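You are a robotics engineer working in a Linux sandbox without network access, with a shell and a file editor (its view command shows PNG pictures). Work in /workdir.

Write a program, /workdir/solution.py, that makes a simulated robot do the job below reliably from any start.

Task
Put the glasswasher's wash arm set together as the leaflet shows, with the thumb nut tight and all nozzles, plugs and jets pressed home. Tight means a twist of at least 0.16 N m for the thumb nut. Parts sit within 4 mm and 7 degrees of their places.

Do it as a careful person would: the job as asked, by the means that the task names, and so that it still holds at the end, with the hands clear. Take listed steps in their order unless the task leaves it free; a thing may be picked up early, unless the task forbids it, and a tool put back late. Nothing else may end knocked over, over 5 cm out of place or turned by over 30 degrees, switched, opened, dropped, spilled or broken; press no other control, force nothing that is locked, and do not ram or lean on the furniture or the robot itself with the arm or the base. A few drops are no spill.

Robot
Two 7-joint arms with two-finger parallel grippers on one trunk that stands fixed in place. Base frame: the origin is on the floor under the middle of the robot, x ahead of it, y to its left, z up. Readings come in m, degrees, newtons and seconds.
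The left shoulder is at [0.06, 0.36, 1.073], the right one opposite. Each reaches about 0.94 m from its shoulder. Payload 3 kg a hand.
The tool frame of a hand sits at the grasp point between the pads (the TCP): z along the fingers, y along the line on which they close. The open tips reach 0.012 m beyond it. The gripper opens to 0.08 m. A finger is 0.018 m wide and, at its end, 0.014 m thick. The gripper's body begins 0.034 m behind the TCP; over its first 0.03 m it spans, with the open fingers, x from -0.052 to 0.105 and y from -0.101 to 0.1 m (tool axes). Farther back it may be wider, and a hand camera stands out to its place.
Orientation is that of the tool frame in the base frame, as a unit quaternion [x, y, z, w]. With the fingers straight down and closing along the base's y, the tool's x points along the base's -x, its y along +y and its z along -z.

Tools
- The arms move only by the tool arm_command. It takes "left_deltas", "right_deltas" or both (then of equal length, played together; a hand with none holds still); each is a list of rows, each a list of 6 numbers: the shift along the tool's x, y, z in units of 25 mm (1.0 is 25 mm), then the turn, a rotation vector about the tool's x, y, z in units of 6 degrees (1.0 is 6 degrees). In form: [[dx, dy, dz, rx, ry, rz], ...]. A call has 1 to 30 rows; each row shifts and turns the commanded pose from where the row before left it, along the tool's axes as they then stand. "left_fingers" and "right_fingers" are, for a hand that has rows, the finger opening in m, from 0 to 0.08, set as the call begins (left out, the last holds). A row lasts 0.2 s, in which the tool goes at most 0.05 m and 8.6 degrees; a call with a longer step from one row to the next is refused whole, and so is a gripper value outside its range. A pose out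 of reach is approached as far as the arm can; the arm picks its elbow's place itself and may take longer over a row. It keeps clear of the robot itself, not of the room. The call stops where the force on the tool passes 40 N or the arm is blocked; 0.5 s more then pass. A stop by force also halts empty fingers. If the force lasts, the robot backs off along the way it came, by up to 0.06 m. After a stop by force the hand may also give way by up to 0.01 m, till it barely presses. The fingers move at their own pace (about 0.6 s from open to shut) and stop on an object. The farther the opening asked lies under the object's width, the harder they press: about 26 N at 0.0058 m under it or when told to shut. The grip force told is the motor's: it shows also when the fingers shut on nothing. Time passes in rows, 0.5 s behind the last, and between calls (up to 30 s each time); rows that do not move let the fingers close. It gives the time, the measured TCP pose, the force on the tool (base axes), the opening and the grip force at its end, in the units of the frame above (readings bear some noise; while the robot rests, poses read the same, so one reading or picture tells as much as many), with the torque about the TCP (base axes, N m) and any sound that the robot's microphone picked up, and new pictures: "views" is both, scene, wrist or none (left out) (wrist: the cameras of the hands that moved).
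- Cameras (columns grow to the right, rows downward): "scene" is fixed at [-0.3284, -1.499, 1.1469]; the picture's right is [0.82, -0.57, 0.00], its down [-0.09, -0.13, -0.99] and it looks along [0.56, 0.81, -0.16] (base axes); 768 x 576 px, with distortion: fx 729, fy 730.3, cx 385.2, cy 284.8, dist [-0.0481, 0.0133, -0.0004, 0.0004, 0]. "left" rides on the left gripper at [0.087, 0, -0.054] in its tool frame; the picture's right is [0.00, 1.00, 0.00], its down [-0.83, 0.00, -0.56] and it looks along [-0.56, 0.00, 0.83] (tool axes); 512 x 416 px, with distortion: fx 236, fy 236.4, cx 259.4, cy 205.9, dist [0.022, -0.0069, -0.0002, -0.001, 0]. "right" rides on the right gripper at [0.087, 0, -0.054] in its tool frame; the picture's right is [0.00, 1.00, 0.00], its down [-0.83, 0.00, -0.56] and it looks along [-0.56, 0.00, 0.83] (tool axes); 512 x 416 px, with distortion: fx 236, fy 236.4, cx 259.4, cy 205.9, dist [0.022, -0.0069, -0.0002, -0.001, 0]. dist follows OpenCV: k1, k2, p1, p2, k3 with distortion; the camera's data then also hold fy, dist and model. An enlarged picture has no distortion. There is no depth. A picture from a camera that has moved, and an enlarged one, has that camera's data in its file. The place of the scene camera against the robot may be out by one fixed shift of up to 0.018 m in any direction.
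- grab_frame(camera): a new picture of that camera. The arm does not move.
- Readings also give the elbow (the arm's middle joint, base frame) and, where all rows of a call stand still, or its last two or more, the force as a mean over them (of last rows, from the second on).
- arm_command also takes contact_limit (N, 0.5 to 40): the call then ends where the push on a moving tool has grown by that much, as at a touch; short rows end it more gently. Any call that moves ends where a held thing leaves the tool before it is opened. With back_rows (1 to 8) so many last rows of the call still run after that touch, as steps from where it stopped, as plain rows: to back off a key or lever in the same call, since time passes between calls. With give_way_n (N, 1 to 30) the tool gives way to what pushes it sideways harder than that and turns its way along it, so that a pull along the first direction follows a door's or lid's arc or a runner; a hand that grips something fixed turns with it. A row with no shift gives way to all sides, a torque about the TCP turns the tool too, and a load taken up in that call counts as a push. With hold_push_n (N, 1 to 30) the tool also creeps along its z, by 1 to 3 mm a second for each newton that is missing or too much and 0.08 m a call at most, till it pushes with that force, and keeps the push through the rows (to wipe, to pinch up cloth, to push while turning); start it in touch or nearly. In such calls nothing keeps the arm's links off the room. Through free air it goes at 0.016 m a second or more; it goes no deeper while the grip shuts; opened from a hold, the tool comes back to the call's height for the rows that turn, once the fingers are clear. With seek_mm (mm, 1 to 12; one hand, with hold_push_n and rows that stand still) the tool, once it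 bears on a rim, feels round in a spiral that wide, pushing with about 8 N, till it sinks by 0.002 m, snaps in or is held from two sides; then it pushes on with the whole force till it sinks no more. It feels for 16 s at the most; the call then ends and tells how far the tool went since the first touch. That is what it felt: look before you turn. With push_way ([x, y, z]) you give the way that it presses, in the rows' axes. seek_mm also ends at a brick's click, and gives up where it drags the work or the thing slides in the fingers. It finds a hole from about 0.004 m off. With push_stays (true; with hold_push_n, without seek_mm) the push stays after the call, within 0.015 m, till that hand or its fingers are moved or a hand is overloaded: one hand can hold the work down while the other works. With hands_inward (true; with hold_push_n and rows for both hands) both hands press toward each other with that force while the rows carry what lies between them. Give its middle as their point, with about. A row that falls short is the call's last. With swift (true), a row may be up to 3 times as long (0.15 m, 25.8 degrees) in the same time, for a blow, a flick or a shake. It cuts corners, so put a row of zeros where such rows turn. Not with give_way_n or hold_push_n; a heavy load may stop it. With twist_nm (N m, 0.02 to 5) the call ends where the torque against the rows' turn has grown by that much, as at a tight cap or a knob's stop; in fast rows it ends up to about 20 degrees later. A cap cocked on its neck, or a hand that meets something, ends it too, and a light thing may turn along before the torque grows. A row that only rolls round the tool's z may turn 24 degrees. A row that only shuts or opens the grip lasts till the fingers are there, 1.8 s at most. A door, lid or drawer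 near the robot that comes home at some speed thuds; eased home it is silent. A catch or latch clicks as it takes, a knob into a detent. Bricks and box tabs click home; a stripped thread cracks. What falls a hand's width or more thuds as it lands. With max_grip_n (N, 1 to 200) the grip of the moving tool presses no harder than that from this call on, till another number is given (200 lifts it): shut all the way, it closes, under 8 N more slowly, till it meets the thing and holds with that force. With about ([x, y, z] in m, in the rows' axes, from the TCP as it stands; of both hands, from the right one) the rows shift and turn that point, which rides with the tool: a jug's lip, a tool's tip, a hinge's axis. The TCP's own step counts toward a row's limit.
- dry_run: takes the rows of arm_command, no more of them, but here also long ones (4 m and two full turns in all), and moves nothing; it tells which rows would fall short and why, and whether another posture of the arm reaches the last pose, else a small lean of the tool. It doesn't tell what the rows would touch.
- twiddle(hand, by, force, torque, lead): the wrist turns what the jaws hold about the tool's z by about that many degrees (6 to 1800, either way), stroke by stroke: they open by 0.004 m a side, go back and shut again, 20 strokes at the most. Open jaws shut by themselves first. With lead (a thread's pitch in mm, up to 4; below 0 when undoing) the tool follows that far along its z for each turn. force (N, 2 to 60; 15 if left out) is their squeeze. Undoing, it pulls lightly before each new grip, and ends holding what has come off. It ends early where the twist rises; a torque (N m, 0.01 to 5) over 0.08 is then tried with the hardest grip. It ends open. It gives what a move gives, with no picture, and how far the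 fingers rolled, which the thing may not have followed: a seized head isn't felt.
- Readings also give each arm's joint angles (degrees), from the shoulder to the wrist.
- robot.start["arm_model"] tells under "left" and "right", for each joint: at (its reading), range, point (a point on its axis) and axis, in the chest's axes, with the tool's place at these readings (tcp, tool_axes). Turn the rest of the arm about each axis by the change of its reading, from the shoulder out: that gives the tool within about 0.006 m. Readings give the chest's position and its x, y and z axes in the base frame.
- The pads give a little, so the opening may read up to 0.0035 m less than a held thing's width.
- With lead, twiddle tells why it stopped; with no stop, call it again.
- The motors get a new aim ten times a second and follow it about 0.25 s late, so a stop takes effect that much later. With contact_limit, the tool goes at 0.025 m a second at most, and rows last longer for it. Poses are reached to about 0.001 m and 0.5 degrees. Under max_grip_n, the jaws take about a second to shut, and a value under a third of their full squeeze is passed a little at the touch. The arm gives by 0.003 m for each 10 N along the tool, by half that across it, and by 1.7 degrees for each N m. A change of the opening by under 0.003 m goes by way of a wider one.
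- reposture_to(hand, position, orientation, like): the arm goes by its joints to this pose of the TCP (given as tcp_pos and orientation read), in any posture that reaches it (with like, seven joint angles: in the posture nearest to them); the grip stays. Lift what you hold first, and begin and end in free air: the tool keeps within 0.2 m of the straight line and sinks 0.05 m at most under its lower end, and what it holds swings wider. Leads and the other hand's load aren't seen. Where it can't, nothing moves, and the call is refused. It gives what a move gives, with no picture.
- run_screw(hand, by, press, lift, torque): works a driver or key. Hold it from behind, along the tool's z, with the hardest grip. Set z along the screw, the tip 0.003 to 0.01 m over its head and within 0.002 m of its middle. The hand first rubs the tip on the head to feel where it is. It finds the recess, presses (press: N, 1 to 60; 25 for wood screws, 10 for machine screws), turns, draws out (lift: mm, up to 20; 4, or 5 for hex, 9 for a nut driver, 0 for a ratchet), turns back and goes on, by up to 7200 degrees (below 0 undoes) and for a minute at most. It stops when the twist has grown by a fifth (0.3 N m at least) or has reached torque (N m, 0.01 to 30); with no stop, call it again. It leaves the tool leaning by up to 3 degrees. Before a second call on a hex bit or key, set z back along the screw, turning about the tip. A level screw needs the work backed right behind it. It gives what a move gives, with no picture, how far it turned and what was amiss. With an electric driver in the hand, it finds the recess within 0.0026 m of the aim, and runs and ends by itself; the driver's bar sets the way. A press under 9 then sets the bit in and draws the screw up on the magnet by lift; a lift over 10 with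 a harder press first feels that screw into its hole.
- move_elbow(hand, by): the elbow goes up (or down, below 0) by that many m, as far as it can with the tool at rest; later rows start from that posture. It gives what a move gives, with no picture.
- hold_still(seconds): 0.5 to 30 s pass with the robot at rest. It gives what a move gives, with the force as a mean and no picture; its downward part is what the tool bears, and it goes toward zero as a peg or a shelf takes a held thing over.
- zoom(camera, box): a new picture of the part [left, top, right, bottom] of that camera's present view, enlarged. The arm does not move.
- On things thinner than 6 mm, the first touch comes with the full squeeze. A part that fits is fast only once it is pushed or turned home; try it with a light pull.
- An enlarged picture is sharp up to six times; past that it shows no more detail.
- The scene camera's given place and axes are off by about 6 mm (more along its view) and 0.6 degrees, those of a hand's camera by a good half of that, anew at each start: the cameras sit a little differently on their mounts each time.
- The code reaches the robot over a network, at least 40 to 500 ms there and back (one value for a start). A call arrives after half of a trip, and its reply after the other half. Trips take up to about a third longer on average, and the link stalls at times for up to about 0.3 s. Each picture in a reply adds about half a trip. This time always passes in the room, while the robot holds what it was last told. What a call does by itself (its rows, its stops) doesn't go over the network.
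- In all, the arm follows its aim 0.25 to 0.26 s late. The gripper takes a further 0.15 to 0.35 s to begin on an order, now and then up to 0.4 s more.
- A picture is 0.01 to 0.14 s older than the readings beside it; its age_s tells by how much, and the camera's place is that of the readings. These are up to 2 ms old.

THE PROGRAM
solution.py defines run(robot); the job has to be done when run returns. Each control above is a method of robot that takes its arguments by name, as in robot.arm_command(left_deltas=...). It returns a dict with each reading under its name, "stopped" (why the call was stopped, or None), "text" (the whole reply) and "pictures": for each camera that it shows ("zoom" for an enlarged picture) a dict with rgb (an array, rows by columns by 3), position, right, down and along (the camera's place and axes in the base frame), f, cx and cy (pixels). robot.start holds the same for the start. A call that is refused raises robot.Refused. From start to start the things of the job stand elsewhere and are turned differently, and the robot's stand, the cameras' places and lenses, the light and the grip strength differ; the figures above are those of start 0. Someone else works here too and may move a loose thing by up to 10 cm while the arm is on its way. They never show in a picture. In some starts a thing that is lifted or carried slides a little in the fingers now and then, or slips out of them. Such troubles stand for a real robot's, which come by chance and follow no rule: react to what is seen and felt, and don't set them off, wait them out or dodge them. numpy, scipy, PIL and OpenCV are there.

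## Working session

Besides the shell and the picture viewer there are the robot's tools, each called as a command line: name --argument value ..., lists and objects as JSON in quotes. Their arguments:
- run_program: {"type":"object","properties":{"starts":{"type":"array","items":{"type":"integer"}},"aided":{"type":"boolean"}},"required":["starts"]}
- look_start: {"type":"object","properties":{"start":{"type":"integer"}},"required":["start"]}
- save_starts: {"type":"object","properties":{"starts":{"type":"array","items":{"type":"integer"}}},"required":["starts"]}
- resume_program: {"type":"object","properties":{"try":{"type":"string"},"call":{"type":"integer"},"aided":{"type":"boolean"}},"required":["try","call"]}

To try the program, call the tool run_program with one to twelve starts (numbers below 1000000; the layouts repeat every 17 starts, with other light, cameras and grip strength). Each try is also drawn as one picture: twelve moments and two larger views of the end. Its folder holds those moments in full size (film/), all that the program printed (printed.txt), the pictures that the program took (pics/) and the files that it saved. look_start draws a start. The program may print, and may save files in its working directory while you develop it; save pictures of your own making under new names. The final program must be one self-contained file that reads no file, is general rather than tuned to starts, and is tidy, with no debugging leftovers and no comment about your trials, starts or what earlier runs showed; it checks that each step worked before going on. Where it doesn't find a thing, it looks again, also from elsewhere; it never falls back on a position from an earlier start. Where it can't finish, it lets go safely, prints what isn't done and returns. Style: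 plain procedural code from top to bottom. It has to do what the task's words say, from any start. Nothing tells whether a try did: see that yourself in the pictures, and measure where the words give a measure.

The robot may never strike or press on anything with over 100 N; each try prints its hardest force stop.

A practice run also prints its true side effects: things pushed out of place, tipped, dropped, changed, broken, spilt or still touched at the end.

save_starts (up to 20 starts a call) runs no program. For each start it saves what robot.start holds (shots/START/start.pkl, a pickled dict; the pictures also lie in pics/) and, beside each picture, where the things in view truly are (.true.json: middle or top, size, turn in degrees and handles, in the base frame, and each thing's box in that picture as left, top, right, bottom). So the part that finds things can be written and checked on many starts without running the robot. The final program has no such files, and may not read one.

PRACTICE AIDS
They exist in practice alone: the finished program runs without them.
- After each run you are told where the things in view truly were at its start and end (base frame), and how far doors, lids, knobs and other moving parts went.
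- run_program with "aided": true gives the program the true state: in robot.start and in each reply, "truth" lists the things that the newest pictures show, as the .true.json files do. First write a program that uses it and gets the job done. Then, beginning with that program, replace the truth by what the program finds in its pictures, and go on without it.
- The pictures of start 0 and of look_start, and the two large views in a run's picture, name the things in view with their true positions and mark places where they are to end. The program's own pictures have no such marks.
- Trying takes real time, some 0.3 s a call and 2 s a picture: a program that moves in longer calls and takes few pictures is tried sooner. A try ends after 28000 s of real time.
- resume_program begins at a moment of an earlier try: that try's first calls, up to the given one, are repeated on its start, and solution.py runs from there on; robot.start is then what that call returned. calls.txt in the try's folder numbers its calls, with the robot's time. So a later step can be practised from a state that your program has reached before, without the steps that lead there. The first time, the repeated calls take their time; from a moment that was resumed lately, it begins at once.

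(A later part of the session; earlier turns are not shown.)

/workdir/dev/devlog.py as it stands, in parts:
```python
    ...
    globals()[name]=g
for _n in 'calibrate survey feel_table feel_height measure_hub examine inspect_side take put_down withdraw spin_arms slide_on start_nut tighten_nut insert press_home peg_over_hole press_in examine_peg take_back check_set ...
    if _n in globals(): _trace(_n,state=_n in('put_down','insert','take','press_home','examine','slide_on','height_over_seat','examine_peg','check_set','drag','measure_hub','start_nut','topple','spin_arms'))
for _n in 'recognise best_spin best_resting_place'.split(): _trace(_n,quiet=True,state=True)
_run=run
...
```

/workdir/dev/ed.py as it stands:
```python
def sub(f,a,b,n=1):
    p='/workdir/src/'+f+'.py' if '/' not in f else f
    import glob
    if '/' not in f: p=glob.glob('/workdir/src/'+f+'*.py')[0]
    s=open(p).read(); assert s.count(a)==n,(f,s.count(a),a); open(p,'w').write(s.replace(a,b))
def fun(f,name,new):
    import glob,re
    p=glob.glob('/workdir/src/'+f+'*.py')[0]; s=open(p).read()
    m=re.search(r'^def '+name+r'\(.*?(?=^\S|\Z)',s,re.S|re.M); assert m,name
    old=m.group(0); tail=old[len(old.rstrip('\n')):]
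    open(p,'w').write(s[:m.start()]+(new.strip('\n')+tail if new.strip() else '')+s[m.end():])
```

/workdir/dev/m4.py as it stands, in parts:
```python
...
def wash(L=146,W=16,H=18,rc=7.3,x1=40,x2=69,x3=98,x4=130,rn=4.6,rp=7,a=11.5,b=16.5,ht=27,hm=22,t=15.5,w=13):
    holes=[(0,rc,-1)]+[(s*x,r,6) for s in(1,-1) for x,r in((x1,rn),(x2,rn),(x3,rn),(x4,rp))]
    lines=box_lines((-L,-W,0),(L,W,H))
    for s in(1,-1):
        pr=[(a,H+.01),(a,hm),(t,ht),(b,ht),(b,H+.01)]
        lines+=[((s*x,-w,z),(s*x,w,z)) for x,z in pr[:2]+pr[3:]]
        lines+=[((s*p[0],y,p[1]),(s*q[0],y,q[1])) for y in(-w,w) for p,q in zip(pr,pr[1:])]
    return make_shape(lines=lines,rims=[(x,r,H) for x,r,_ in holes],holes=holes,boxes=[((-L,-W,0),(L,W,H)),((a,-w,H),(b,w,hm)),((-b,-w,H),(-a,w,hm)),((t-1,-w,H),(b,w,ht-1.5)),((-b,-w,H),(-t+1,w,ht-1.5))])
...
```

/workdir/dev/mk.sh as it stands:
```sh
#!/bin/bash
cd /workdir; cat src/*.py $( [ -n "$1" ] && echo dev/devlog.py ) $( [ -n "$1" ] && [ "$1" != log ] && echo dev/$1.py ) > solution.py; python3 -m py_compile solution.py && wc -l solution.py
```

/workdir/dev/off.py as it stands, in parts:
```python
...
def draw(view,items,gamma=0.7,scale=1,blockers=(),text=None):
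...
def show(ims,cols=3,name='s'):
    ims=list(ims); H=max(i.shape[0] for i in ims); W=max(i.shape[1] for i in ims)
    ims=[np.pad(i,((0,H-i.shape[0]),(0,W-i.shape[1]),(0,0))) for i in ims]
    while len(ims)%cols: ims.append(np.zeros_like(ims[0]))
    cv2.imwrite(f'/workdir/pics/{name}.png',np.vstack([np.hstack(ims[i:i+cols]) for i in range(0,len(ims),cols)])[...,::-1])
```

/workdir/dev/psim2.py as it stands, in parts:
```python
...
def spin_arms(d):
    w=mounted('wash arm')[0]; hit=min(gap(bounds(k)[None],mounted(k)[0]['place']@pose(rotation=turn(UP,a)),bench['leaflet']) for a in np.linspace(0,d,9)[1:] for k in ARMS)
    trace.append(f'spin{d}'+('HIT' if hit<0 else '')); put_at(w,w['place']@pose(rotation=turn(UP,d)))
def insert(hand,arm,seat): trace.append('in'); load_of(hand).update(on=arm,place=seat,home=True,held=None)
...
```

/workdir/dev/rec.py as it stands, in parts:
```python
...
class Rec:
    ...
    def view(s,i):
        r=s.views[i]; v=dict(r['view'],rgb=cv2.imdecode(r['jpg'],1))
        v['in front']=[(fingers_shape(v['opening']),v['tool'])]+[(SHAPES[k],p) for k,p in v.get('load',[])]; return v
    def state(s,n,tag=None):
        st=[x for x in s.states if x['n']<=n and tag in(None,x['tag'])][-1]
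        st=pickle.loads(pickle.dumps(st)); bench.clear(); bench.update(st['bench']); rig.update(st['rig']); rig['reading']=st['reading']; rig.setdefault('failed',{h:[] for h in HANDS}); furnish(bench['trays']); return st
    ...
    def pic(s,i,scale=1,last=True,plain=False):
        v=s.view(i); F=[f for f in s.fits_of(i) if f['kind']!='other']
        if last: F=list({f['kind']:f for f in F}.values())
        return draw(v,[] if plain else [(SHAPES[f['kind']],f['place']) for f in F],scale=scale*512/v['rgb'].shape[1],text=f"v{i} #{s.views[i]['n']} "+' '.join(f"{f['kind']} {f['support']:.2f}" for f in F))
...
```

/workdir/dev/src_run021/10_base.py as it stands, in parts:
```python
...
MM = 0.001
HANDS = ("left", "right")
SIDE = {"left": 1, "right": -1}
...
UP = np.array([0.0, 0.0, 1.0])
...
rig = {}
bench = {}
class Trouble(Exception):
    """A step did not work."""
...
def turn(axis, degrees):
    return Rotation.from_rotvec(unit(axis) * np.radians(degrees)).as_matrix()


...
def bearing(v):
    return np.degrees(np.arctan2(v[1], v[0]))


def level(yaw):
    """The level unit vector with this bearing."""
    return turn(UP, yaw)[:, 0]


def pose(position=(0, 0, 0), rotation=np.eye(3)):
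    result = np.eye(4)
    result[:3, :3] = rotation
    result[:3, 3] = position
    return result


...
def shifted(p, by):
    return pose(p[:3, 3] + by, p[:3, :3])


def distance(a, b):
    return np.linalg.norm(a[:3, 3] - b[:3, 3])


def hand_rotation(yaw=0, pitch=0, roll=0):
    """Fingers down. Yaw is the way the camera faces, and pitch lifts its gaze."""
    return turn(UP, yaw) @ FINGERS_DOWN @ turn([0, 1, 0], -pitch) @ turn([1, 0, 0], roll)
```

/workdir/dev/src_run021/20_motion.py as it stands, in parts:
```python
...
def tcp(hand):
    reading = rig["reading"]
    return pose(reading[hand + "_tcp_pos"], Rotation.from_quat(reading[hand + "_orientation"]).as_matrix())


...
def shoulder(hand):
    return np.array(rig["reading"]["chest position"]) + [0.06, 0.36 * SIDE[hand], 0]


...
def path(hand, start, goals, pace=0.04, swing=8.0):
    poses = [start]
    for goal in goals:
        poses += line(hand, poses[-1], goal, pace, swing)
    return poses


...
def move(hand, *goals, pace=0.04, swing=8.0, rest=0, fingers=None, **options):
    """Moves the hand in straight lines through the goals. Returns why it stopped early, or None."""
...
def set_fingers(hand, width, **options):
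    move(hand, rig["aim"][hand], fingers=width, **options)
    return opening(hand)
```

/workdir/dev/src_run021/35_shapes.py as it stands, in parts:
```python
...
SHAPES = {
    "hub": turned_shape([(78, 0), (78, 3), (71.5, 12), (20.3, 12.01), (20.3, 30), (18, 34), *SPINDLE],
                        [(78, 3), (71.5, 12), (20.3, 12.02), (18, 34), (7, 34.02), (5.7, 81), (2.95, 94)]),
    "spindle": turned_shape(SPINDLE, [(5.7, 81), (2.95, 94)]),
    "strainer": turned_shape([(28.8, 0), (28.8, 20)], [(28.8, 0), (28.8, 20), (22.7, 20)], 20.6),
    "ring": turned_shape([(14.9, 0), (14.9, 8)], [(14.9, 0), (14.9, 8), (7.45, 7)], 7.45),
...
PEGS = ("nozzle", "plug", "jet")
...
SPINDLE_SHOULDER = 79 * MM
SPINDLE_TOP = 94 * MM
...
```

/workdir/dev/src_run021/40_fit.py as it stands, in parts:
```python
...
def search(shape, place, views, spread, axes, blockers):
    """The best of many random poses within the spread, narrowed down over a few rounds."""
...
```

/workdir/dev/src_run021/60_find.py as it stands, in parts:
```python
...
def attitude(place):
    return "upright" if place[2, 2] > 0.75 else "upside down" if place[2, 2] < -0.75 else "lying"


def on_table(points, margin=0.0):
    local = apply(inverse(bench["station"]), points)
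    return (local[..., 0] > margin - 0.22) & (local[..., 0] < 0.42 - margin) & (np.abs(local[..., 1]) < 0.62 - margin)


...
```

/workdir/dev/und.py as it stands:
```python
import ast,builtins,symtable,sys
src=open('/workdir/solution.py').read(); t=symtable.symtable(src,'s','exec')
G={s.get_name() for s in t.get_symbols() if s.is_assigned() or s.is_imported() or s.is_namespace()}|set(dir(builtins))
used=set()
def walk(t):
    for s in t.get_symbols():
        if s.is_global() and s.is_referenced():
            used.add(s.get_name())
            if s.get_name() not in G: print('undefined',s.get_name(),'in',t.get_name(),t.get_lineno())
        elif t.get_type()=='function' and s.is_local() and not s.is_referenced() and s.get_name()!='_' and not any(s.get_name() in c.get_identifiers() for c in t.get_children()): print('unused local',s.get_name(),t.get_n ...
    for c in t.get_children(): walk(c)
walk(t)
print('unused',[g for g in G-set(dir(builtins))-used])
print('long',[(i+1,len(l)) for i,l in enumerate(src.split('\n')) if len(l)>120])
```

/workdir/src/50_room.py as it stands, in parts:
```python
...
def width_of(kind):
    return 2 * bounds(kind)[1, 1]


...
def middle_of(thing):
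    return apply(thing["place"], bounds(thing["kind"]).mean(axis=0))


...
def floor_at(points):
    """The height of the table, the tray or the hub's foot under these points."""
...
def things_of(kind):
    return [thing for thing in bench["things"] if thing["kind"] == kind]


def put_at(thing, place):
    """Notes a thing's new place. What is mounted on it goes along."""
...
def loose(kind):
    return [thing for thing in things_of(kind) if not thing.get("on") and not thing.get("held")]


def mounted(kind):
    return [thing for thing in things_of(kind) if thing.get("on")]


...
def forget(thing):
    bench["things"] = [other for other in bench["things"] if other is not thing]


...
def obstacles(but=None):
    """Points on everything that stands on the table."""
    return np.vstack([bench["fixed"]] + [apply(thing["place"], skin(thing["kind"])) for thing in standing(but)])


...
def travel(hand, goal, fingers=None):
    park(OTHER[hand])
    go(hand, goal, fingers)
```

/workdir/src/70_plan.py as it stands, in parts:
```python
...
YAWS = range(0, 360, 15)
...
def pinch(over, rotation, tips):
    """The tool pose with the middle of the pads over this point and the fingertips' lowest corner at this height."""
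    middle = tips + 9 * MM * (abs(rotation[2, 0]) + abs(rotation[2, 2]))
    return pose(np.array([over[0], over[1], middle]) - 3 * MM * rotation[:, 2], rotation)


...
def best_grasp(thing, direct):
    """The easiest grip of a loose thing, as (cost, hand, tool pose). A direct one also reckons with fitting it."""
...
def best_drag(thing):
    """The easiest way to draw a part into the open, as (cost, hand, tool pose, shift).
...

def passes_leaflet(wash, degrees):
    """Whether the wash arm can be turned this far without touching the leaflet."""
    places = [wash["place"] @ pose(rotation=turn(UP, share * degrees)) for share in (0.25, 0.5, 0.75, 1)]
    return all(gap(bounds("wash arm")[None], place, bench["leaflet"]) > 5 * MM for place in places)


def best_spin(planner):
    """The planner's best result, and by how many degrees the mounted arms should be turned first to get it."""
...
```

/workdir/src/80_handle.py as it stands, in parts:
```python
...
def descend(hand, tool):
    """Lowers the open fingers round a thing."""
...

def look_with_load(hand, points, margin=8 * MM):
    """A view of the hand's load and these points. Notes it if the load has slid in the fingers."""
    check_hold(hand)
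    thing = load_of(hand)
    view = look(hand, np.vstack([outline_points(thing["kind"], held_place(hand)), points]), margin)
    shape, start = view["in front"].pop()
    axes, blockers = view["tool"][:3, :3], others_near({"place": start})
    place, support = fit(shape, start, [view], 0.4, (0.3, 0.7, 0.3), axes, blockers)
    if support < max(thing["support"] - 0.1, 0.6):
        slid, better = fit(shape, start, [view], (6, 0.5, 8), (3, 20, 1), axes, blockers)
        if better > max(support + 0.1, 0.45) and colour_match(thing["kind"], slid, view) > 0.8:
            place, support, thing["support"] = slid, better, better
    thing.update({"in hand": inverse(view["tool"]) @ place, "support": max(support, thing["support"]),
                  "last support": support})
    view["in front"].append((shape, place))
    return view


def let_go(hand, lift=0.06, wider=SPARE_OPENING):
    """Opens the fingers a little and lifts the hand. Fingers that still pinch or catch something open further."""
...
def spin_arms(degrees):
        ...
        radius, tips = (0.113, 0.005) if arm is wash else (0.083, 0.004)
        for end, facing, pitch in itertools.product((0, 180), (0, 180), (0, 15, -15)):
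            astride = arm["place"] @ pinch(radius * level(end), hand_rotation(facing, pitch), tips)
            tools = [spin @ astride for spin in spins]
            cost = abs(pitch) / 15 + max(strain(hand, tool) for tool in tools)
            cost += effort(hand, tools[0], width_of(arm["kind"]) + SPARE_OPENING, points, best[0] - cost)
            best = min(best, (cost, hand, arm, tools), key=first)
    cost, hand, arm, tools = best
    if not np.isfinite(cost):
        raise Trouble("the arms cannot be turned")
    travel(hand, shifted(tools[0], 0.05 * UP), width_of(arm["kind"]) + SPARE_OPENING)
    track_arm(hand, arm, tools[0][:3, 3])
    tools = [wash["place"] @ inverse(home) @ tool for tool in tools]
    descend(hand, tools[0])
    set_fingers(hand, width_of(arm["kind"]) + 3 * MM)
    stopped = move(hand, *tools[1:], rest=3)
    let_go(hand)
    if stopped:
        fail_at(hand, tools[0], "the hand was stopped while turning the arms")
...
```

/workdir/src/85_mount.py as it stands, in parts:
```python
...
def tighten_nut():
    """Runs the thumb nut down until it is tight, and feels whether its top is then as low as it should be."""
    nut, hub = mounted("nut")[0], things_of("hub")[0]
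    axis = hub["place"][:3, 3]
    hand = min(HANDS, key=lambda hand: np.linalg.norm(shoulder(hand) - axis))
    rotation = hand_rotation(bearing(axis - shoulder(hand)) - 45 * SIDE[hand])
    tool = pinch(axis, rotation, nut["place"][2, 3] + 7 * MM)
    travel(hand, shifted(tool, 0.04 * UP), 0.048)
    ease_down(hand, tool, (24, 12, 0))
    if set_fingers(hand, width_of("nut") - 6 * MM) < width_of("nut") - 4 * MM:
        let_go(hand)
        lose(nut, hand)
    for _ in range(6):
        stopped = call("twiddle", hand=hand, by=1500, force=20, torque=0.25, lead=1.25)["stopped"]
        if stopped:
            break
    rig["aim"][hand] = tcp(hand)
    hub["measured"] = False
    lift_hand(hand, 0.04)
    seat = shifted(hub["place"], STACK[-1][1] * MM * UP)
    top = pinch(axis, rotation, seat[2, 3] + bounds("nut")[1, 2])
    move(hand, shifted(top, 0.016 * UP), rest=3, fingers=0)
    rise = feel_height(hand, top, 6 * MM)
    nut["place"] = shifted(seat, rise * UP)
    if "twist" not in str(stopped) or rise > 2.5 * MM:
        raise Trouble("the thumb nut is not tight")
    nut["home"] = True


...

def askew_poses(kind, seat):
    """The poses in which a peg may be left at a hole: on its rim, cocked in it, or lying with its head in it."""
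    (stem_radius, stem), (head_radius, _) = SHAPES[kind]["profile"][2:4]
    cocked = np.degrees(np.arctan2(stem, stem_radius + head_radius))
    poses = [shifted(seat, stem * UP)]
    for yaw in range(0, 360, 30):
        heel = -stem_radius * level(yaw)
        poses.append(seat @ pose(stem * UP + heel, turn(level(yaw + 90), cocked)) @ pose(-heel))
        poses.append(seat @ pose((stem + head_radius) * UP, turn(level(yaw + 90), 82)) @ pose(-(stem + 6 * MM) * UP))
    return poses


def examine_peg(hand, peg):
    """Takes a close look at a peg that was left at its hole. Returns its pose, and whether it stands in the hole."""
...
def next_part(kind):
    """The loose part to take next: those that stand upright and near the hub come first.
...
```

```bash
cd /workdir; sed -n '/^def fit(/,$p' src/40_fit.py; grep -n "def nudged" -A8 src/*.py
```

```text
def fit(shape, place, views, shift, tilt, axes=np.eye(3), blockers=()):
    """The pose near place at which the shape best fits the views, and how well it does (0 to 1).

    shift (mm) and tilt (degrees) say how far it may be off along and about each of the axes.
    """
    spread = np.maximum(np.concatenate([np.broadcast_to(shift, 3) * MM, np.broadcast_to(tilt, 3)]), 1e-6)
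    rough = search(shape, place, views, spread, axes, blockers)
    return refine(shape, rough, views, spread, axes, blockers, place)


src/40_fit.py:102:def nudged(place, change, axes):
src/40_fit.py-103-    rotation = Rotation.from_rotvec(axes @ change[3:], degrees=True).as_matrix()
src/40_fit.py-104-    return pose(place[:3, 3] + axes @ change[:3], rotation @ place[:3, :3])
src/40_fit.py-105-
src/40_fit.py-106-
src/40_fit.py-107-def search(shape, place, views, spread, axes, blockers):
src/40_fit.py-108-    """The best of many random poses within the spread, narrowed down over a few rounds."""
src/40_fit.py-109-    parts = []
src/40_fit.py-110-    for view in views:
```

```bash
cd /workdir/dev; cat > nosnap.py <<'EOF'
import re,glob,os
for d in sorted(glob.glob('/workdir/runs/0*_start*')):
    run,st=re.findall(r'(\d+)_start(\d+)',d)[0]
    if int(run)<19 or not os.path.exists(d+'/log.txt'): continue
    T=open(d+'/log.txt').read()
    for m in re.finditer(r'> press_home <(\w+)',T):
        pre=T[T.rfind('> dip_in',0,m.start()):m.start()]; post=T[m.end():]; e=re.search(r'\n ?> ',post); post=post[:e.start()]
        if 'press_home' in pre: continue
        sank=re.findall(r'< press_in ([\d.-]+)',pre); foot=re.findall(r'< peg_over_hole .*, (\[.*?\])\)',pre)
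        print(run,st,m[1],sank,[round(x*1000,1) for x in eval(foot[-1])] if foot else '',re.findall(r'< went_in (\w)',pre),re.findall(r'< examine_peg .*(True|False)',post),'snap' if 'snap' in post else '', 'TROUBLE' if 'TROUBLE' in post else '')
EOF
python3 nosnap.py | sed "s/[]'[]//g"
```

```text
019 71 jet 0.0076 -0.0, 0.3, -6.9 T True snap 
019 72 nozzle 0.0043 -0.3, 0.0, -5.9 T True snap 
019 72 jet 0.0076 -0.1, 0.5, -6.3 T True snap 
019 74 nozzle 0.0045 0.0, 0.2, -6.3 T True snap 
019 74 plug 0.0062 0.7, 1.0, -4.8 T True  
019 77 jet 0.0051 2.1, -0.0, -5.1 T True snap 
019 78 jet 0.0077 0.9, 0.1, -3.6 T True  
019 79 plug 0.0075 -2.2, 0.0, -4.7 T False  
019 79 jet 0.0111 -0.1, 0.3, -2.8 T True  
019 80 nozzle 0.0047 0.9, -0.2, -7.6 T True snap 
019 80 jet 0.007 -0.2, -0.7, -6.2 T True snap 
019 81 nozzle 0.0083 0.1, 0.1, -11.1 T True snap 
019 83 nozzle 0.0047 0.3, -0.2, -5.6 T False  
019 83 plug 0.0061 -1.1, -0.1, -4.2 T True  
020 101 nozzle 0.0041 1.4, -0.1, -7.2 T True snap 
020 101 nozzle 0.0085 1.8, -0.2, -9.2 T True snap 
020 101 jet 0.0067 -1.1, 0.1, -7.0 T True snap 
020 86 nozzle 0.0055 -1.1, -0.4, -6.6 T True snap 
020 86 jet 0.005 -0.7, -0.1, -5.6 T True snap 
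020 87 jet 0.0071 -1.7, 0.4, -5.6 T True snap 
020 88 jet 0.0078 0.9, 0.4, -8.0 T True snap 
020 88 jet 0.0055 0.3, 1.4, -7.2 T True snap 
020 89 plug 0.0076 0.2, -0.3, -4.1 T True  
020 90 nozzle 0.007 -1.0, 0.7, -7.1 T True snap 
020 90 jet 0.0092 1.1, -0.1, -9.4 T True snap 
020 90 jet 0.0062 0.7, -0.3, -5.6 T True snap 
020 92 plug 0.0076 0.3, -0.3, -9.4 T True snap 
020 99 plug 0.0089 -2.8, -0.0, -11.0 T True snap 
022 105 nozzle 0.006 -1.4, -0.7, -8.0 T True snap 
022 105 plug 0.0063 -0.2, -0.2, -7.5 T True snap 
022 105 plug 0.0072 -0.2, 0.4, -4.1 T True  
022 120 jet 0.0053 0.2, -0.2, -5.3 T True snap 
022 120 jet 0.0075 -2.3, -0.0, -6.5 T True snap 
022 124 plug 0.0058 -2.2, 0.0, -7.2 T True snap 
022 127 jet 0.0062 -0.4, 1.2, -5.8 T True snap 
022 127 jet 0.004 -1.0, -0.1, -8.3 T   TROUBLE
```

```bash
cd /workdir/dev; cat > b.py <<'EOF'
from rec import *
R=Rec('022','114'); R.state(10**6,'best_spin')
hub=things_of('hub')[0]; wash=mounted('wash arm')[0]
print('station',bench['station'][:2,3],'hub',hub['place'][:2,3],'wash',bearing(wash['place'][:3,0]),'tray',bench['trays']['right'][:2,3])
for t in loose('jet'): print(t['place'][:3,3],attitude(t['place']),round(distance(t['place'],hub['place'])/MM),round(bearing((t['place']-hub['place'])[:3,3])))
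jet=next_part('jet'); home=wash['place']
for s in range(-90,91,10):
    put_at(wash,home@pose(rotation=turn(UP,s))); print(s,[round(float(x),1) for x in (best_grasp(jet,True)[0],best_grasp(jet,False)[0],best_drag(jet)[0])],end='; ')
ids=sorted(R.views)[-4:]; show([R.pic(ids[-1],1.6,plain=True)],1)
EOF
timeout 550 python3 b.py
```

```text
station [ 0.505 -0.05 ] hub [ 0.508 -0.134] wash 47.68012788956912 tray [ 0.505 -0.356]
[ 0.458 -0.244  0.744] upright 121 -114
[ 0.349 -0.468  0.75 ] lying 370 -116
[ 0.59  -0.173  0.74 ] upright 91 -25
[ 0.767 -0.305  0.74 ] upright 311 -33
-90 [inf, inf, inf]; -80 [inf, inf, inf]; -70 [inf, inf, inf]; -60 [inf, inf, inf]; -50 [inf, inf, inf]; -40 [inf, inf, inf]; -30 [inf, inf, inf]; -20 [inf, inf, inf]; -10 [inf, inf, inf]; 0 [inf, inf, inf]; 10 [inf, inf, inf]; 20 [inf, inf, inf]; 30 [inf, inf, inf]; 40 [inf, inf, inf]; 50 [inf, inf, inf]; 60 [inf, inf, inf]; 70 [inf, inf, inf]; 80 [inf, inf, inf]; 90 [inf, inf, inf]; 
```

View /workdir/pics/s.png

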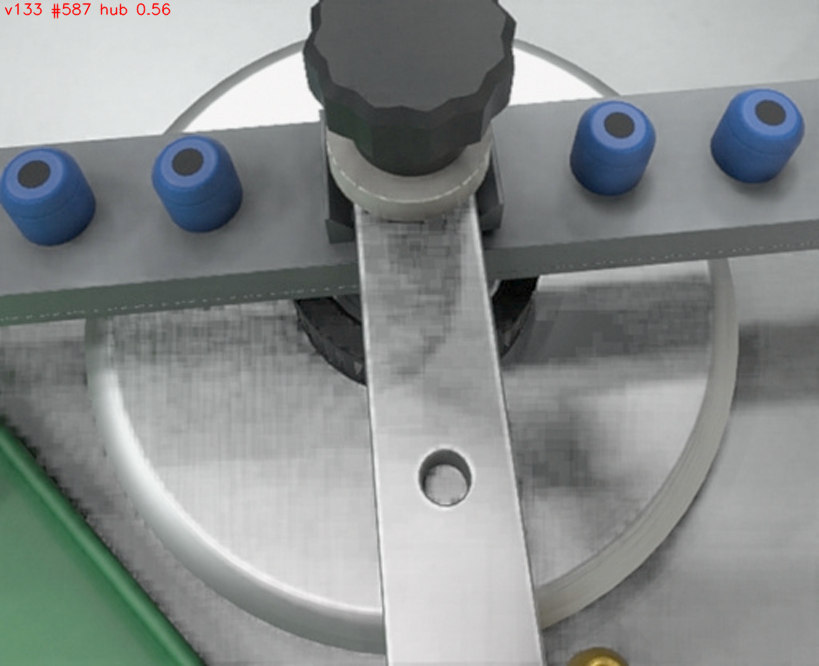

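```bash
cd /workdir; for f in $(grep -l "the hub is not where" runs/0{1[2-9],2?}_start*/log.txt); do echo -n "$f: "; awk '/^> add_part/{p=$0} /TROUBLE.*the hub is not where/{printf "%s; ", p}' $f; echo; done; cd dev; cat > c.py <<'EOF'
from rec import *
import re
if sys.argv[1]=='d':
    out=[]
    for d in sorted(glob.glob('/workdir/runs/0*_start*')):
        run,st=re.findall(r'(\d+)_start(\d+)',d)[0]
        if int(run)<17 or not os.path.exists(d+'/rec.pkl'): continue
        R=Rec(run,st); S=[s for s in R.states if s['tag']=='take']; R.state(S[0]['n'],'take'); h=things_of('hub')[0]['place']
        m=min(distance(t['place'],h) for k in (*PEGS,'ring','nut') for t in loose(k)); R.state(10**6,'take')
        out.append(f"{int(st)%17}:{m/MM:.0f}"+(f"(moved {distance(h,things_of('hub')[0]['place'])/MM:.0f} {run}/{st})" if distance(h,things_of('hub')[0]['place'])>.015 else ''))
    print(' '.join(out)); sys.exit()
R=Rec(*sys.argv[1].split('/'))
for r in (92,104,116,128):
    row=[]
    for b in range(0,360,60):
        R.state(10**6,'check_set'); rig['failed']={h:[] for h in HANDS}; hub=things_of('hub')[0]; forget(mounted('jet')[-1])
        q=hub['place'][:3,3]+r*MM*level(b); q[2]=floor_at(q); t={'kind':'jet','place':pose(q)}; bench['things'].append(t)
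        row.append(f"{best_spin(lambda:best_grasp(t,False))[0][0]:.0f}")
    print(hub['place'][:2,3],r,row,flush=True)
EOF
(timeout 500 python3 c.py 020/86 > /tmp/c1.txt; timeout 100 python3 c.py d >> /tmp/c1.txt ) & timeout 550 python3 c.py 019/68; wait; cat /tmp/c1.txt
```

```text
runs/015_start18/log.txt: > add_part strainer 1; > add_part strainer 1; > add_part strainer 1; > add_part strainer 1; > add_part strainer 1; > add_part strainer 1; > add_part strainer 1; 
runs/015_start20/log.txt: > add_part strainer 1; > add_part strainer 1; > add_part strainer 1; > add_part strainer 1; > add_part strainer 1; > add_part strainer 1; > add_part strainer 1; 
runs/015_start21/log.txt: > add_part strainer 1; > add_part strainer 1; > add_part strainer 1; > add_part strainer 1; > add_part strainer 1; > add_part strainer 1; > add_part strainer 1; 
runs/015_start22/log.txt: > add_part strainer 1; > add_part strainer 1; > add_part strainer 1; > add_part strainer 1; > add_part strainer 1; > add_part strainer 1; > add_part strainer 1; 
runs/015_start24/log.txt: > add_part strainer 1; > add_part strainer 1; > add_part strainer 1; > add_part strainer 1; > add_part strainer 1; > add_part strainer 1; > add_part strainer 1; 
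runs/015_start25/log.txt: > add_part strainer 1; > add_part strainer 1; > add_part strainer 1; > add_part strainer 1; > add_part strainer 1; > add_part strainer 1; 
runs/015_start28/log.txt: > add_part strainer 1; > add_part strainer 1; > add_part strainer 1; > add_part strainer 1; > add_part strainer 1; > add_part strainer 1; > add_part strainer 1; 
runs/015_start30/log.txt: > add_part strainer 1; 
runs/015_start31/log.txt: > add_part strainer 1; > add_part strainer 1; > add_part strainer 1; > add_part strainer 1; > add_part strainer 1; > add_part strainer 1; > add_part strainer 1; 
runs/015_start33/log.txt: > add_part strainer 1; > add_part strainer 1; > add_part strainer 1; > add_part strainer 1; > add_part strainer 1; > add_part strainer 1; > add_part strainer 1; 
runs/016_start20/log.txt: > add_part strainer 1; 
runs/016_start21/log.txt: > add_part jet 1; > add_part jet 1; > add_part jet 1; > add_part jet 1; 
runs/016_start28/log.txt: > add_part strainer 1; 
runs/016_start33/log.txt: > add_part jet 1; 
runs/017_start39/log.txt: > add_part strainer 1; 
runs/020_start101/log.txt: > add_part strainer 1; 
runs/020_start87/log.txt: > add_part ring 2; 
runs/020_start89/log.txt: > add_part strainer 1; 
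runs/022_start114/log.txt: > add_part rinse arm 1; 
runs/022_start127/log.txt: > add_part jet 4; 
[ 0.661 -0.054] 92 ['inf', '12', '6', '9', '6', '10']
[ 0.661 -0.054] 104 ['inf', '6', '2', '3', '6', '3']
[0.571 0.126] 92 ['inf', '7', '9', '7', '6', '10']
1:144 3:143 4:150 5:112(moved 82 017/39) 7:121 8:148(moved 30 017/42) 9:111 13:141 16:119 1:146 2:134 3:143 4:150 5:111 8:148 11:125(moved 29 018/62) 13:143 14:132 16:121 0:157 3:141 4:148 6:153 7:120 9:114 10:137 11:127 12:141 13:143 15:151 16:100 1:145 2:134 3:142 4:103 5:113 7:120 8:147 9:112 13:142 14:133 3:139 6:152 12:141(moved 69 022/114) 1:144 5:113 8:147
```

```bash
cd /workdir; ls dev/*.py | tr '\n' ' '; ls runs/022_start114; sed -n '1,3p;500,503p' runs/022_start114/calls.txt | cut -c1-150; grep -n "lens" src/*.py | cut -c1-170; sed -n '/^def patches/,/^def /p;/^def find_small/,/^def /p' src/60_find.py
```

```text
calls.txt
film
film.png
log.txt
pics
printed.txt
rec.pkl
solution.py
1 1.1 s hold_still
2 3.7 s arm_command
3 3.8 s grab_frame
500 1003.3 s arm_command
501 1005.2 s arm_command
502 1006.7 s arm_command
503 1009.7 s arm_command
src/30_camera.py:18:        lens = np.array([[f, 0, middle[0]], [0, picture["fy"], middle[1]], [0, 0, 1]])
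src/30_camera.py:20:        rgb = cv2.undistort(rgb, lens, np.array(picture["dist"], float), None, plain)
src/30_camera.py:46:    lens = rig["lens"][hand]
src/30_camera.py:47:    size = np.array(lens["rgb"].shape[1::-1], float)
src/30_camera.py:50:    pixels = local[:, :2] / depth * lens["f"] + [lens["cx"], lens["cy"]]
src/30_camera.py:51:    spare = margin / depth * lens["f"]
src/30_camera.py:62:    lens = rig["lens"][hand]
src/30_camera.py:63:    height, width = lens["rgb"].shape[:2]
src/30_camera.py:88:    lens = rig["lens"][hand] = call("grab_frame", camera=hand)["pictures"][hand]
src/30_camera.py:89:    mount = rig["mount"][hand] = inverse(tcp(hand)) @ given_pose(lens)
src/30_camera.py:91:    colours = np.float32(lens["rgb"]).reshape(-1, 3)
src/85_mount.py:489:    rig.update(robot=robot, reading=robot.start, correction={}, lens={}, mount={}, white={}, snaps=0,
def patches(view, kind, known):
    """The patches of a view that have the colour and about the size of this kind of small part."""
    free = ~hidden(view, known)
    mask = cv2.morphologyEx(cv2.medianBlur(np.uint8(coloured(view, kind) & free), 3), cv2.MORPH_CLOSE, np.ones((3, 3)))
    count, labels, stats, middles = cv2.connectedComponentsWithStats(mask)
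    low, high = bounds(kind)
    found = []
    for label in range(1, count):
        point = at_height(view, middles[label], bench["table"] + 0.014)
        scale = view["f"] / apply(inverse(view["camera"]), point)[2]
        if on_table(point) and 0.3 < stats[label, 4] / ((high - low)[0] * scale) ** 2 < 5:
            corner = np.maximum(middles[label] - 0.03 * scale, 0).astype(int)
            window = tuple(slice(start, start + int(0.06 * scale)) for start in corner[::-1])
            own = binary_fill_holes(labels[window] == label)
            if own.any():
                found.append({"point": point, "mask": own, "free": free[window], "rgb": own, "f": view["f"],
                              "camera": view["camera"], "middle": view["middle"] - corner})
    return found


def drawn_on(patch, kind, place):
def find_small(kind, views, known):
    """Nozzles, plugs, jets or the nut, as a list of (how sure, pose)."""
    found = [patch for view in views for patch in patches(view, kind, known)]
    found.sort(key=lambda patch: np.linalg.norm(patch["point"] - patch["camera"][:3, 3]))
    results = []
    while found:
        same = [np.linalg.norm(patch["point"] - found[0]["point"]) < 0.015 for patch in found]
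        results.append(resting_poses(kind, list(itertools.compress(found, same))[:3])[0])
        found = list(itertools.compress(found, np.logical_not(same)))
    return results


def edges_from_above(views, height, known):
```

```bash
cd /workdir; cat > /tmp/e2.py <<'EOF'
import sys; sys.path.insert(0,'/workdir/dev')
from ed import *
sub('80','''    """A view of the hand's load and these points. Notes it if the load has slid in the fingers."""''',
'''    """A view of the hand's load and these points. Notes it if the load has slid in the fingers.

    A peg's distance from the camera is hard to judge, so a longer slide of one must show more plainly.
    """''')
sub('80','''        if better > max(support + 0.1, 0.45) and''','''        gain = np.clip(80 * distance(slid, place), 0.1, 0.3) if thing["kind"] in PEGS else 0.1
        if better > max(support + gain, 0.45) and''')
fun('85','askew_poses','''def askew_poses(kind, seat):
    """The poses in which a peg may be left at a hole: on its rim, cocked in it, or lying with one end over it."""
    (stem_radius, stem), (head_radius, _) = SHAPES[kind]["profile"][2:4]
    cocked = np.degrees(np.arctan2(stem, stem_radius + head_radius))
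    poses = [shifted(seat, stem * UP)]
    for yaw in range(0, 360, 30):
        heel = -stem_radius * level(yaw)
        poses.append(seat @ pose(stem * UP + heel, turn(level(yaw + 90), cocked)) @ pose(-heel))
        for lean, over in ((82, stem + 6 * MM), (90, -stem_radius)):
            poses.append(seat @ pose((stem + head_radius) * UP, turn(level(yaw + 90), lean)) @ pose(-over * UP))
    return poses
''')
sub('70','def passes_leaflet(wash, degrees):','''def best_hub_place(thing):
    """A free place near the hub's own that leaves more room to a part beside its foot, or None."""
    hub, points = things_of("hub")[0]["place"], obstacles()
    foot, apart = width_of("hub") / 2, np.linalg.norm(middle_of(thing)[:2] - hub[:2, 3])
    if not mounted("wash arm") or not foot < apart < 2 * foot:
        return None
    low = points[points[:, 2] < hub[2, 3] + 0.03, :2]
    around = KDTree(low[np.linalg.norm(low - hub[:2, 3], axis=1) > foot + 1 * MM])
    farthest = max(hub[0, 3], bench["station"][0, 3] + 0.035)
    best = (apart + 0.01, None)
    for length, yaw in itertools.product((0.04, 0.025), YAWS):
        place = shifted(hub, length * level(yaw))
        if around.query(place[:2, 3])[0] > foot + 5 * MM and place[0, 3] < farthest and on_table(place[:3, 3], foot):
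            best = max(best, (np.linalg.norm(middle_of(thing)[:2] - place[:2, 3]), place), key=first)
    return best[1]


def passes_leaflet(wash, degrees):''')
sub('80','def look_with_load(hand, points, margin=8 * MM):','''def hand_for_spindle():
    """The hand that is nearer to the hub, and an easy rotation for it over the spindle."""
    axis = things_of("hub")[0]["place"][:3, 3]
    hand = min(HANDS, key=lambda hand: np.linalg.norm(shoulder(hand) - axis))
    return hand, hand_rotation(bearing(axis - shoulder(hand)) - 45 * SIDE[hand])


def make_room(thing):
    """Takes the hub by its top and eases it away from a part that stands too far under the arms."""
    hub, place = things_of("hub")[0], best_hub_place(thing)
    if place is None:
        raise Trouble(f"the {thing['kind']} cannot be gripped where it is")
    hand, rotation = hand_for_spindle()
    tips = bench["table"] + (SPINDLE_TOP if mounted("nut") else SPINDLE_SHOULDER) + 3 * MM
    start, end = (pinch(spot[:3, 3], rotation, tips) for spot in (hub["place"], place))
    travel(hand, shifted(start, 0.04 * UP), 0.048)
    descend(hand, start)
    set_fingers(hand, 0)
    move(hand, shifted(start, 4 * MM * UP), shifted(end, 4 * MM * UP), end, pace=2 * MM, rest=2)
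    put_at(hub, pose([*tcp(hand)[:2, 3], place[2, 3]], place[:3, :3]))
    hub["measured"] = False
    let_go(hand)


def look_with_load(hand, points, margin=8 * MM):''')
sub('85','''    if not np.isfinite(cost):
        raise Trouble(f"the {thing['kind']} cannot be gripped where it is")
''','''    if not np.isfinite(cost):
        return make_room(thing)
''')
sub('85','''    hand = min(HANDS, key=lambda hand: np.linalg.norm(shoulder(hand) - axis))
    rotation = hand_rotation(bearing(axis - shoulder(hand)) - 45 * SIDE[hand])
''','''    hand, rotation = hand_for_spindle()
''')
EOF
python3 /tmp/e2.py; python3 dev/und.py | grep -v "unused local"; sed -i 's/went_in stand_on_nut/went_in stand_on_nut make_room/' dev/devlog.py
cd dev; cat > b.py <<'EOF'
from rec import *
import off
R=Rec('022','114'); R.state(10**6,'best_spin')
jet=next_part('jet'); p=best_hub_place(jet); hub=things_of('hub')[0]; print((p-hub['place'])[:3,3]); put_at(hub,p)
t=time.time(); r=best_spin(lambda:best_grasp(jet,True)); print(r[0][0],r[1],time.time()-t)
R=Rec('022','127'); R.state(573,'examine_peg'); v=R.view(135); off.look=lambda *a,**k:v
peg=[t for t in mounted('jet') if not t.get('home')][0]
t=time.time(); place,ih=examine_peg('left',peg); print(place[:3,3],place[:3,2],ih,time.time()-t)
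show([draw(v,[(SHAPES['jet'],place)],scale=1)],1)
EOF
python3 b.py
```

```text
unused []
long [(2518, 152), (2537, 130), (2539, 152), (2542, 225), (2549, 133), (2550, 193), (2562, 192), (2566, 123), (2570, 163), (2572, 207), (2574, 247), (2584, 122), (2588, 125), (2593, 335), (2594, 207), (2603, 215)]
[-0.035  0.02   0.   ]
1.595937472166375 0 0.5576577186584473
[0.741 0.08  0.818] [-0.977 -0.214  0.018] False 1.3293805122375488
```

View /workdir/pics/s.png

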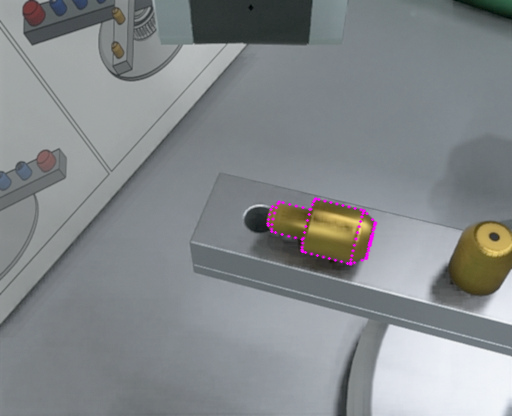

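```bash
cd /workdir/dev; cat > b2.py <<'EOF'
from rec import *
import off,re
n=0
for d in sorted(glob.glob('/workdir/runs/0*_start*')):
    run,st=re.findall(r'(\d+)_start(\d+)',d)[0]
    if int(run)<19 or not os.path.exists(d+'/rec.pkl'): continue
    old=re.findall(r'< examine_peg .*(True|False)|TROUBLE (examine_peg)',open(d+'/log.txt').read())
    if not old: continue
    R=Rec(run,st)
    for s,o in zip([s for s in R.states if s['tag']=='examine_peg'],old):
        R.state(s['n'],'examine_peg'); i=min(i for i,v in R.views.items() if v['n']>s['n']); v=R.view(i); off.look=lambda *a,**k:v
        peg=[t for k in PEGS for t in mounted(k) if not t.get('home')][0]
        try: p,r=examine_peg(v['hand'],peg)
        except Trouble: r='T'
        n+=1
        if str(r)!=o[0] or r is not True: print(run,st,i,o,r,p[:3,2])
print(n)
EOF
timeout 500 python3 b2.py; cat > room.py <<'EOF'
_ap=add_part; _did=set()
def add_part(kind,count):
    hub=things_of('hub')[0]
    if 'h0' not in bench: bench['h0']=hub['place'][:3,3].copy()
    if (kind,count) in(('ring',2),('jet',3)) and (kind,count) not in _did and np.linalg.norm(bench['h0'][:2]-[.499,-.065])>.015:
        _did.add((kind,count))
        for y in ((0,90,270,180) if kind=='ring' else (180,270,90,0)):
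            fake={'kind':'jet','place':shifted(hub['place'],.09*level(y))}
            if best_hub_place(fake) is not None: make_room(fake); break
    return _ap(kind,count)
EOF
cd ..; dev/mk.sh room
```

```text
019 79 114 ('False', '') False [ 0.037 -0.095  0.995]
019 83 63 ('False', '') T [-0.007 -0.     1.   ]
022 127 135 ('', 'examine_peg') False [-0.977 -0.214  0.018]
42
2658 solution.py
```

run_program --starts '[114,127,122,132]' --aided true

```text
start 114: the program ran to its end; ended at 1800 s after 907 calls; force stops 0; side effects: none; picture: runs/023_start114/film.png
truly, at the start (base frame, m): spindle hub middle [0.499, -0.065, 0.787], turned -91.0 degrees; intake strainer middle [0.622, 0.22, 0.754], turned -104.0 degrees; bearing ring middle [0.352, -0.077, 0.744], turned -179.0 degrees; bearing ring middle [0.309, 0.147, 0.744], turned -79.0 degrees; wash arm middle [0.38, 0.285, 0.764], turned -71.0 degrees; rinse arm middle [0.469, 0.164, 0.759], turned 91.0 degrees; thumb nut middle [0.36, 0.053, 0.754], turned -109.0 degrees; wash nozzle middle [0.427, -0.399, 0.756], turned 100.0 degrees; wash nozzle middle [0.475, -0.394, 0.756], turned 136.0 degrees; wash nozzle middle [0.575, -0.205, 0.752], turned -152.0 degrees; wash nozzle middle [0.573, -0.317, 0.756], turned 96.0 degrees; wash nozzle middle [0.659, -0.467, 0.756], turned -70.0 degrees; wash nozzle middle [0.466, -0.548, 0.752], turned 162.0 degrees; flushing plug middle [0.376, -0.17, 0.751], turned 25.0 degrees; flushing plug middle [0.624, -0.153, 0.751], turned 92.0 degrees; rinse jet middle [0.458, -0.244, 0.755], turned -48.0 degrees
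truly, at the end (base frame, m): spindle hub middle [0.497, -0.168, 0.787], turned -32.0 degrees; intake strainer middle [0.498, -0.168, 0.762], turned -56.0 degrees; bearing ring middle [0.497, -0.168, 0.778], turned -107.0 degrees; bearing ring middle [0.497, -0.168, 0.816], turned -80.0 degrees; wash arm middle [0.497, -0.168, 0.795], turned -122.0 degrees; rinse arm middle [0.496, -0.168, 0.805], turned 150.0 degrees; thumb nut middle [0.497, -0.168, 0.835], turned -138.0 degrees; wash nozzle middle [0.46, -0.227, 0.801], turned 126.0 degrees; wash nozzle middle [0.518, -0.134, 0.801], turned -170.0 degrees; wash nozzle middle [0.549, -0.085, 0.801], turned -46.0 degrees; wash nozzle middle [0.475, -0.202, 0.801], turned 106.0 degrees; wash nozzle middle [0.534, -0.11, 0.8], turned -28.0 degrees; wash nozzle middle [0.444, -0.251, 0.8], turned -155.0 degrees; flushing plug middle [0.566, -0.058, 0.8], turned -67.0 degrees; flushing plug middle [0.427, -0.278, 0.799], turned 162.0 degrees; rinse jet middle [0.547, -0.197, 0.814], turned 23.0 degrees
Trouble: the strainer is not where it was.
Trouble: the hub is not where it was.
Trouble: the fingers did not get hold of the nozzle.
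Trouble: the jet could not be brought to its place.
The wash arm set is together.

start 127: the program ran to its end; ended at 1033 s after 543 calls; force stops 0; side effects: none; picture: runs/023_start127/film.png
truly, at the start (base frame, m): spindle hub middle [0.641, 0.053, 0.787], turned -89.0 degrees; intake strainer middle [0.716, 0.191, 0.75], turned 147.0 degrees; bearing ring middle [0.517, -0.025, 0.744], turned 40.0 degrees; bearing ring middle [0.692, 0.333, 0.748], turned 54.0 degrees; wash arm middle [0.629, 0.511, 0.763], turned -170.0 degrees; rinse arm middle [0.627, 0.279, 0.758], turned 90.0 degrees; thumb nut middle [0.489, 0.174, 0.754], turned 177.0 degrees; wash nozzle middle [0.51, -0.078, 0.752], turned 83.0 degrees; wash nozzle middle [0.503, -0.422, 0.747], turned -179.0 degrees; wash nozzle middle [0.744, -0.061, 0.752], turned 65.0 degrees; wash nozzle middle [0.456, -0.221, 0.752], turned -63.0 degrees; wash nozzle middle [0.689, -0.291, 0.756], turned 148.0 degrees; wash nozzle middle [0.516, -0.295, 0.756], turned -80.0 degrees; flushing plug middle [0.527, -0.133, 0.755], turned 33.0 degrees; flushing plug middle [0.784, -0.226, 0.755], turned -147.0 degrees; rinse jet middle [0.733, -0.094, 0.746], turned -178.0 degrees
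truly, at the end (base frame, m): spindle hub middle [0.642, 0.056, 0.787], turned -86.0 degrees; intake strainer middle [0.642, 0.056, 0.762], turned -29.0 degrees; bearing ring middle [0.642, 0.056, 0.778], turned 56.0 degrees; bearing ring middle [0.642, 0.056, 0.816], turned 98.0 degrees; wash arm middle [0.641, 0.056, 0.795], turned 106.0 degrees; rinse arm middle [0.641, 0.056, 0.805], turned -165.0 degrees; thumb nut middle [0.642, 0.056, 0.835], turned -118.0 degrees; wash nozzle middle [0.652, 0.018, 0.801], turned 115.0 degrees; wash nozzle middle [0.615, 0.151, 0.8], turned -78.0 degrees; wash nozzle middle [0.63, 0.095, 0.801], turned 37.0 degrees; wash nozzle middle [0.623, 0.123, 0.8], turned -19.0 degrees; wash nozzle middle [0.66, -0.01, 0.801], turned -151.0 degrees; wash nozzle middle [0.668, -0.038, 0.801], turned -35.0 degrees; flushing plug middle [0.677, -0.069, 0.8], turned 64.0 degrees; flushing plug middle [0.606, 0.181, 0.799], turned -102.0 degrees; rinse jet middle [0.537, 0.029, 0.816], turned 56.0 degrees
The wash arm set is together.

start 122: the program ran to its end; ended at 1206 s after 623 calls; force stops 0; side effects: none; picture: runs/023_start122/film.png
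truly, at the start (base frame, m): spindle hub middle [0.593, 0.063, 0.787], turned 15.0 degrees; intake strainer middle [0.705, 0.285, 0.754], turned -90.0 degrees; bearing ring middle [0.582, 0.322, 0.748], turned 147.0 degrees; bearing ring middle [0.457, 0.098, 0.744], turned 93.0 degrees; wash arm middle [0.517, 0.376, 0.767], turned -123.0 degrees; rinse arm middle [0.536, 0.2, 0.752], turned -4.0 degrees; thumb nut middle [0.444, -0.077, 0.754], turned -117.0 degrees; wash nozzle middle [0.75, -0.431, 0.752], turned -122.0 degrees; wash nozzle middle [0.678, -0.296, 0.756], turned -138.0 degrees; wash nozzle middle [0.459, -0.362, 0.756], turned -66.0 degrees; wash nozzle middle [0.539, -0.229, 0.756], turned 145.0 degrees; wash nozzle middle [0.616, -0.143, 0.756], turned 50.0 degrees; wash nozzle middle [0.512, -0.142, 0.756], turned 42.0 degrees; flushing plug middle [0.471, -0.235, 0.755], turned 135.0 degrees; flushing plug middle [0.466, -0.173, 0.755], turned 73.0 degrees; rinse jet middle [0.418, -0.411, 0.751], turned -2.0 degrees
truly, at the end (base frame, m): spindle hub middle [0.592, 0.065, 0.787], turned 16.0 degrees; intake strainer middle [0.592, 0.065, 0.762], turned -59.0 degrees; bearing ring middle [0.592, 0.064, 0.816], turned 96.0 degrees; bearing ring middle [0.592, 0.064, 0.778], turned 95.0 degrees; wash arm middle [0.592, 0.064, 0.795], turned 2.0 degrees; rinse arm middle [0.592, 0.064, 0.805], turned -91.0 degrees; thumb nut middle [0.592, 0.065, 0.835], turned 12.0 degrees; wash nozzle middle [0.69, 0.067, 0.801], turned 15.0 degrees; wash nozzle middle [0.661, 0.066, 0.8], turned -152.0 degrees; wash nozzle middle [0.493, 0.061, 0.801], turned -108.0 degrees; wash nozzle middle [0.522, 0.062, 0.801], turned 102.0 degrees; wash nozzle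 middle [0.632, 0.066, 0.801], turned 172.0 degrees; wash nozzle middle [0.551, 0.063, 0.801], turned -33.0 degrees; flushing plug middle [0.721, 0.068, 0.8], turned 33.0 degrees; flushing plug middle [0.462, 0.06, 0.8], turned -135.0 degrees; rinse jet middle [0.592, 0.123, 0.815], turned 56.0 degrees
The wash arm set is together.

start 132: the program ran to its end; ended at 448 s after 272 calls; force stops 0; side effects: none; picture: runs/023_start132/film.png
truly, at the start (base frame, m): spindle hub middle [0.606, 0.101, 0.787], turned 173.0 degrees; intake strainer middle [0.453, 0.103, 0.75], turned 90.0 degrees; bearing ring middle [0.428, 0.029, 0.744], turned -52.0 degrees; bearing ring middle [0.554, 0.247, 0.748], turned 70.0 degrees; wash arm middle [0.602, 0.508, 0.764], turned 13.0 degrees; rinse arm middle [0.363, 0.284, 0.751], turned 90.0 degrees; thumb nut middle [0.575, 0.315, 0.758], turned -94.0 degrees; wash nozzle middle [0.616, -0.448, 0.752], turned -47.0 degrees; wash nozzle middle [0.534, -0.049, 0.752], turned 92.0 degrees; wash nozzle middle [0.519, -0.012, 0.752], turned -157.0 degrees; wash nozzle middle [0.412, -0.07, 0.752], turned 37.0 degrees; wash nozzle middle [0.555, -0.207, 0.756], turned -141.0 degrees; wash nozzle middle [0.78, -0.229, 0.747], turned 116.0 degrees; flushing plug middle [0.402, -0.313, 0.755], turned -145.0 degrees; flushing plug middle [0.677, -0.457, 0.751], turned -115.0 degrees; rinse jet middle [0.566, -0.313, 0.755], turned 130.0 degrees
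truly, at the end (base frame, m): spindle hub middle [0.606, 0.101, 0.787], turned 173.0 degrees; intake strainer middle [0.606, 0.102, 0.762], turned 90.0 degrees; bearing ring middle [0.428, 0.029, 0.744], turned -52.0 degrees; bearing ring middle [0.606, 0.101, 0.778], turned 69.0 degrees; wash arm middle [0.606, 0.102, 0.795], turned -45.0 degrees; rinse arm middle [0.831, 0.397, 0.751], turned -118.0 degrees; thumb nut middle [0.575, 0.315, 0.758], turned -94.0 degrees; wash nozzle middle [0.616, -0.448, 0.752], turned -47.0 degrees; wash nozzle middle [0.534, -0.049, 0.752], turned 92.0 degrees; wash nozzle middle [0.519, -0.012, 0.752], turned -157.0 degrees; wash nozzle middle [0.412, -0.07, 0.752], turned 37.0 degrees; wash nozzle middle [0.555, -0.207, 0.756], turned -141.0 degrees; wash nozzle middle [0.78, -0.229, 0.747], turned 116.0 degrees; flushing plug middle [0.402, -0.313, 0.755], turned -145.0 degrees; flushing plug middle [0.677, -0.457, 0.751], turned -115.0 degrees; rinse jet middle [0.566, -0.313, 0.755], turned 130.0 degrees
Trouble: the rinse arm is not where it was.
Trouble: the rinse arm is not where it was.
Trouble: the rinse arm is not where it was.
dev cap reached
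```

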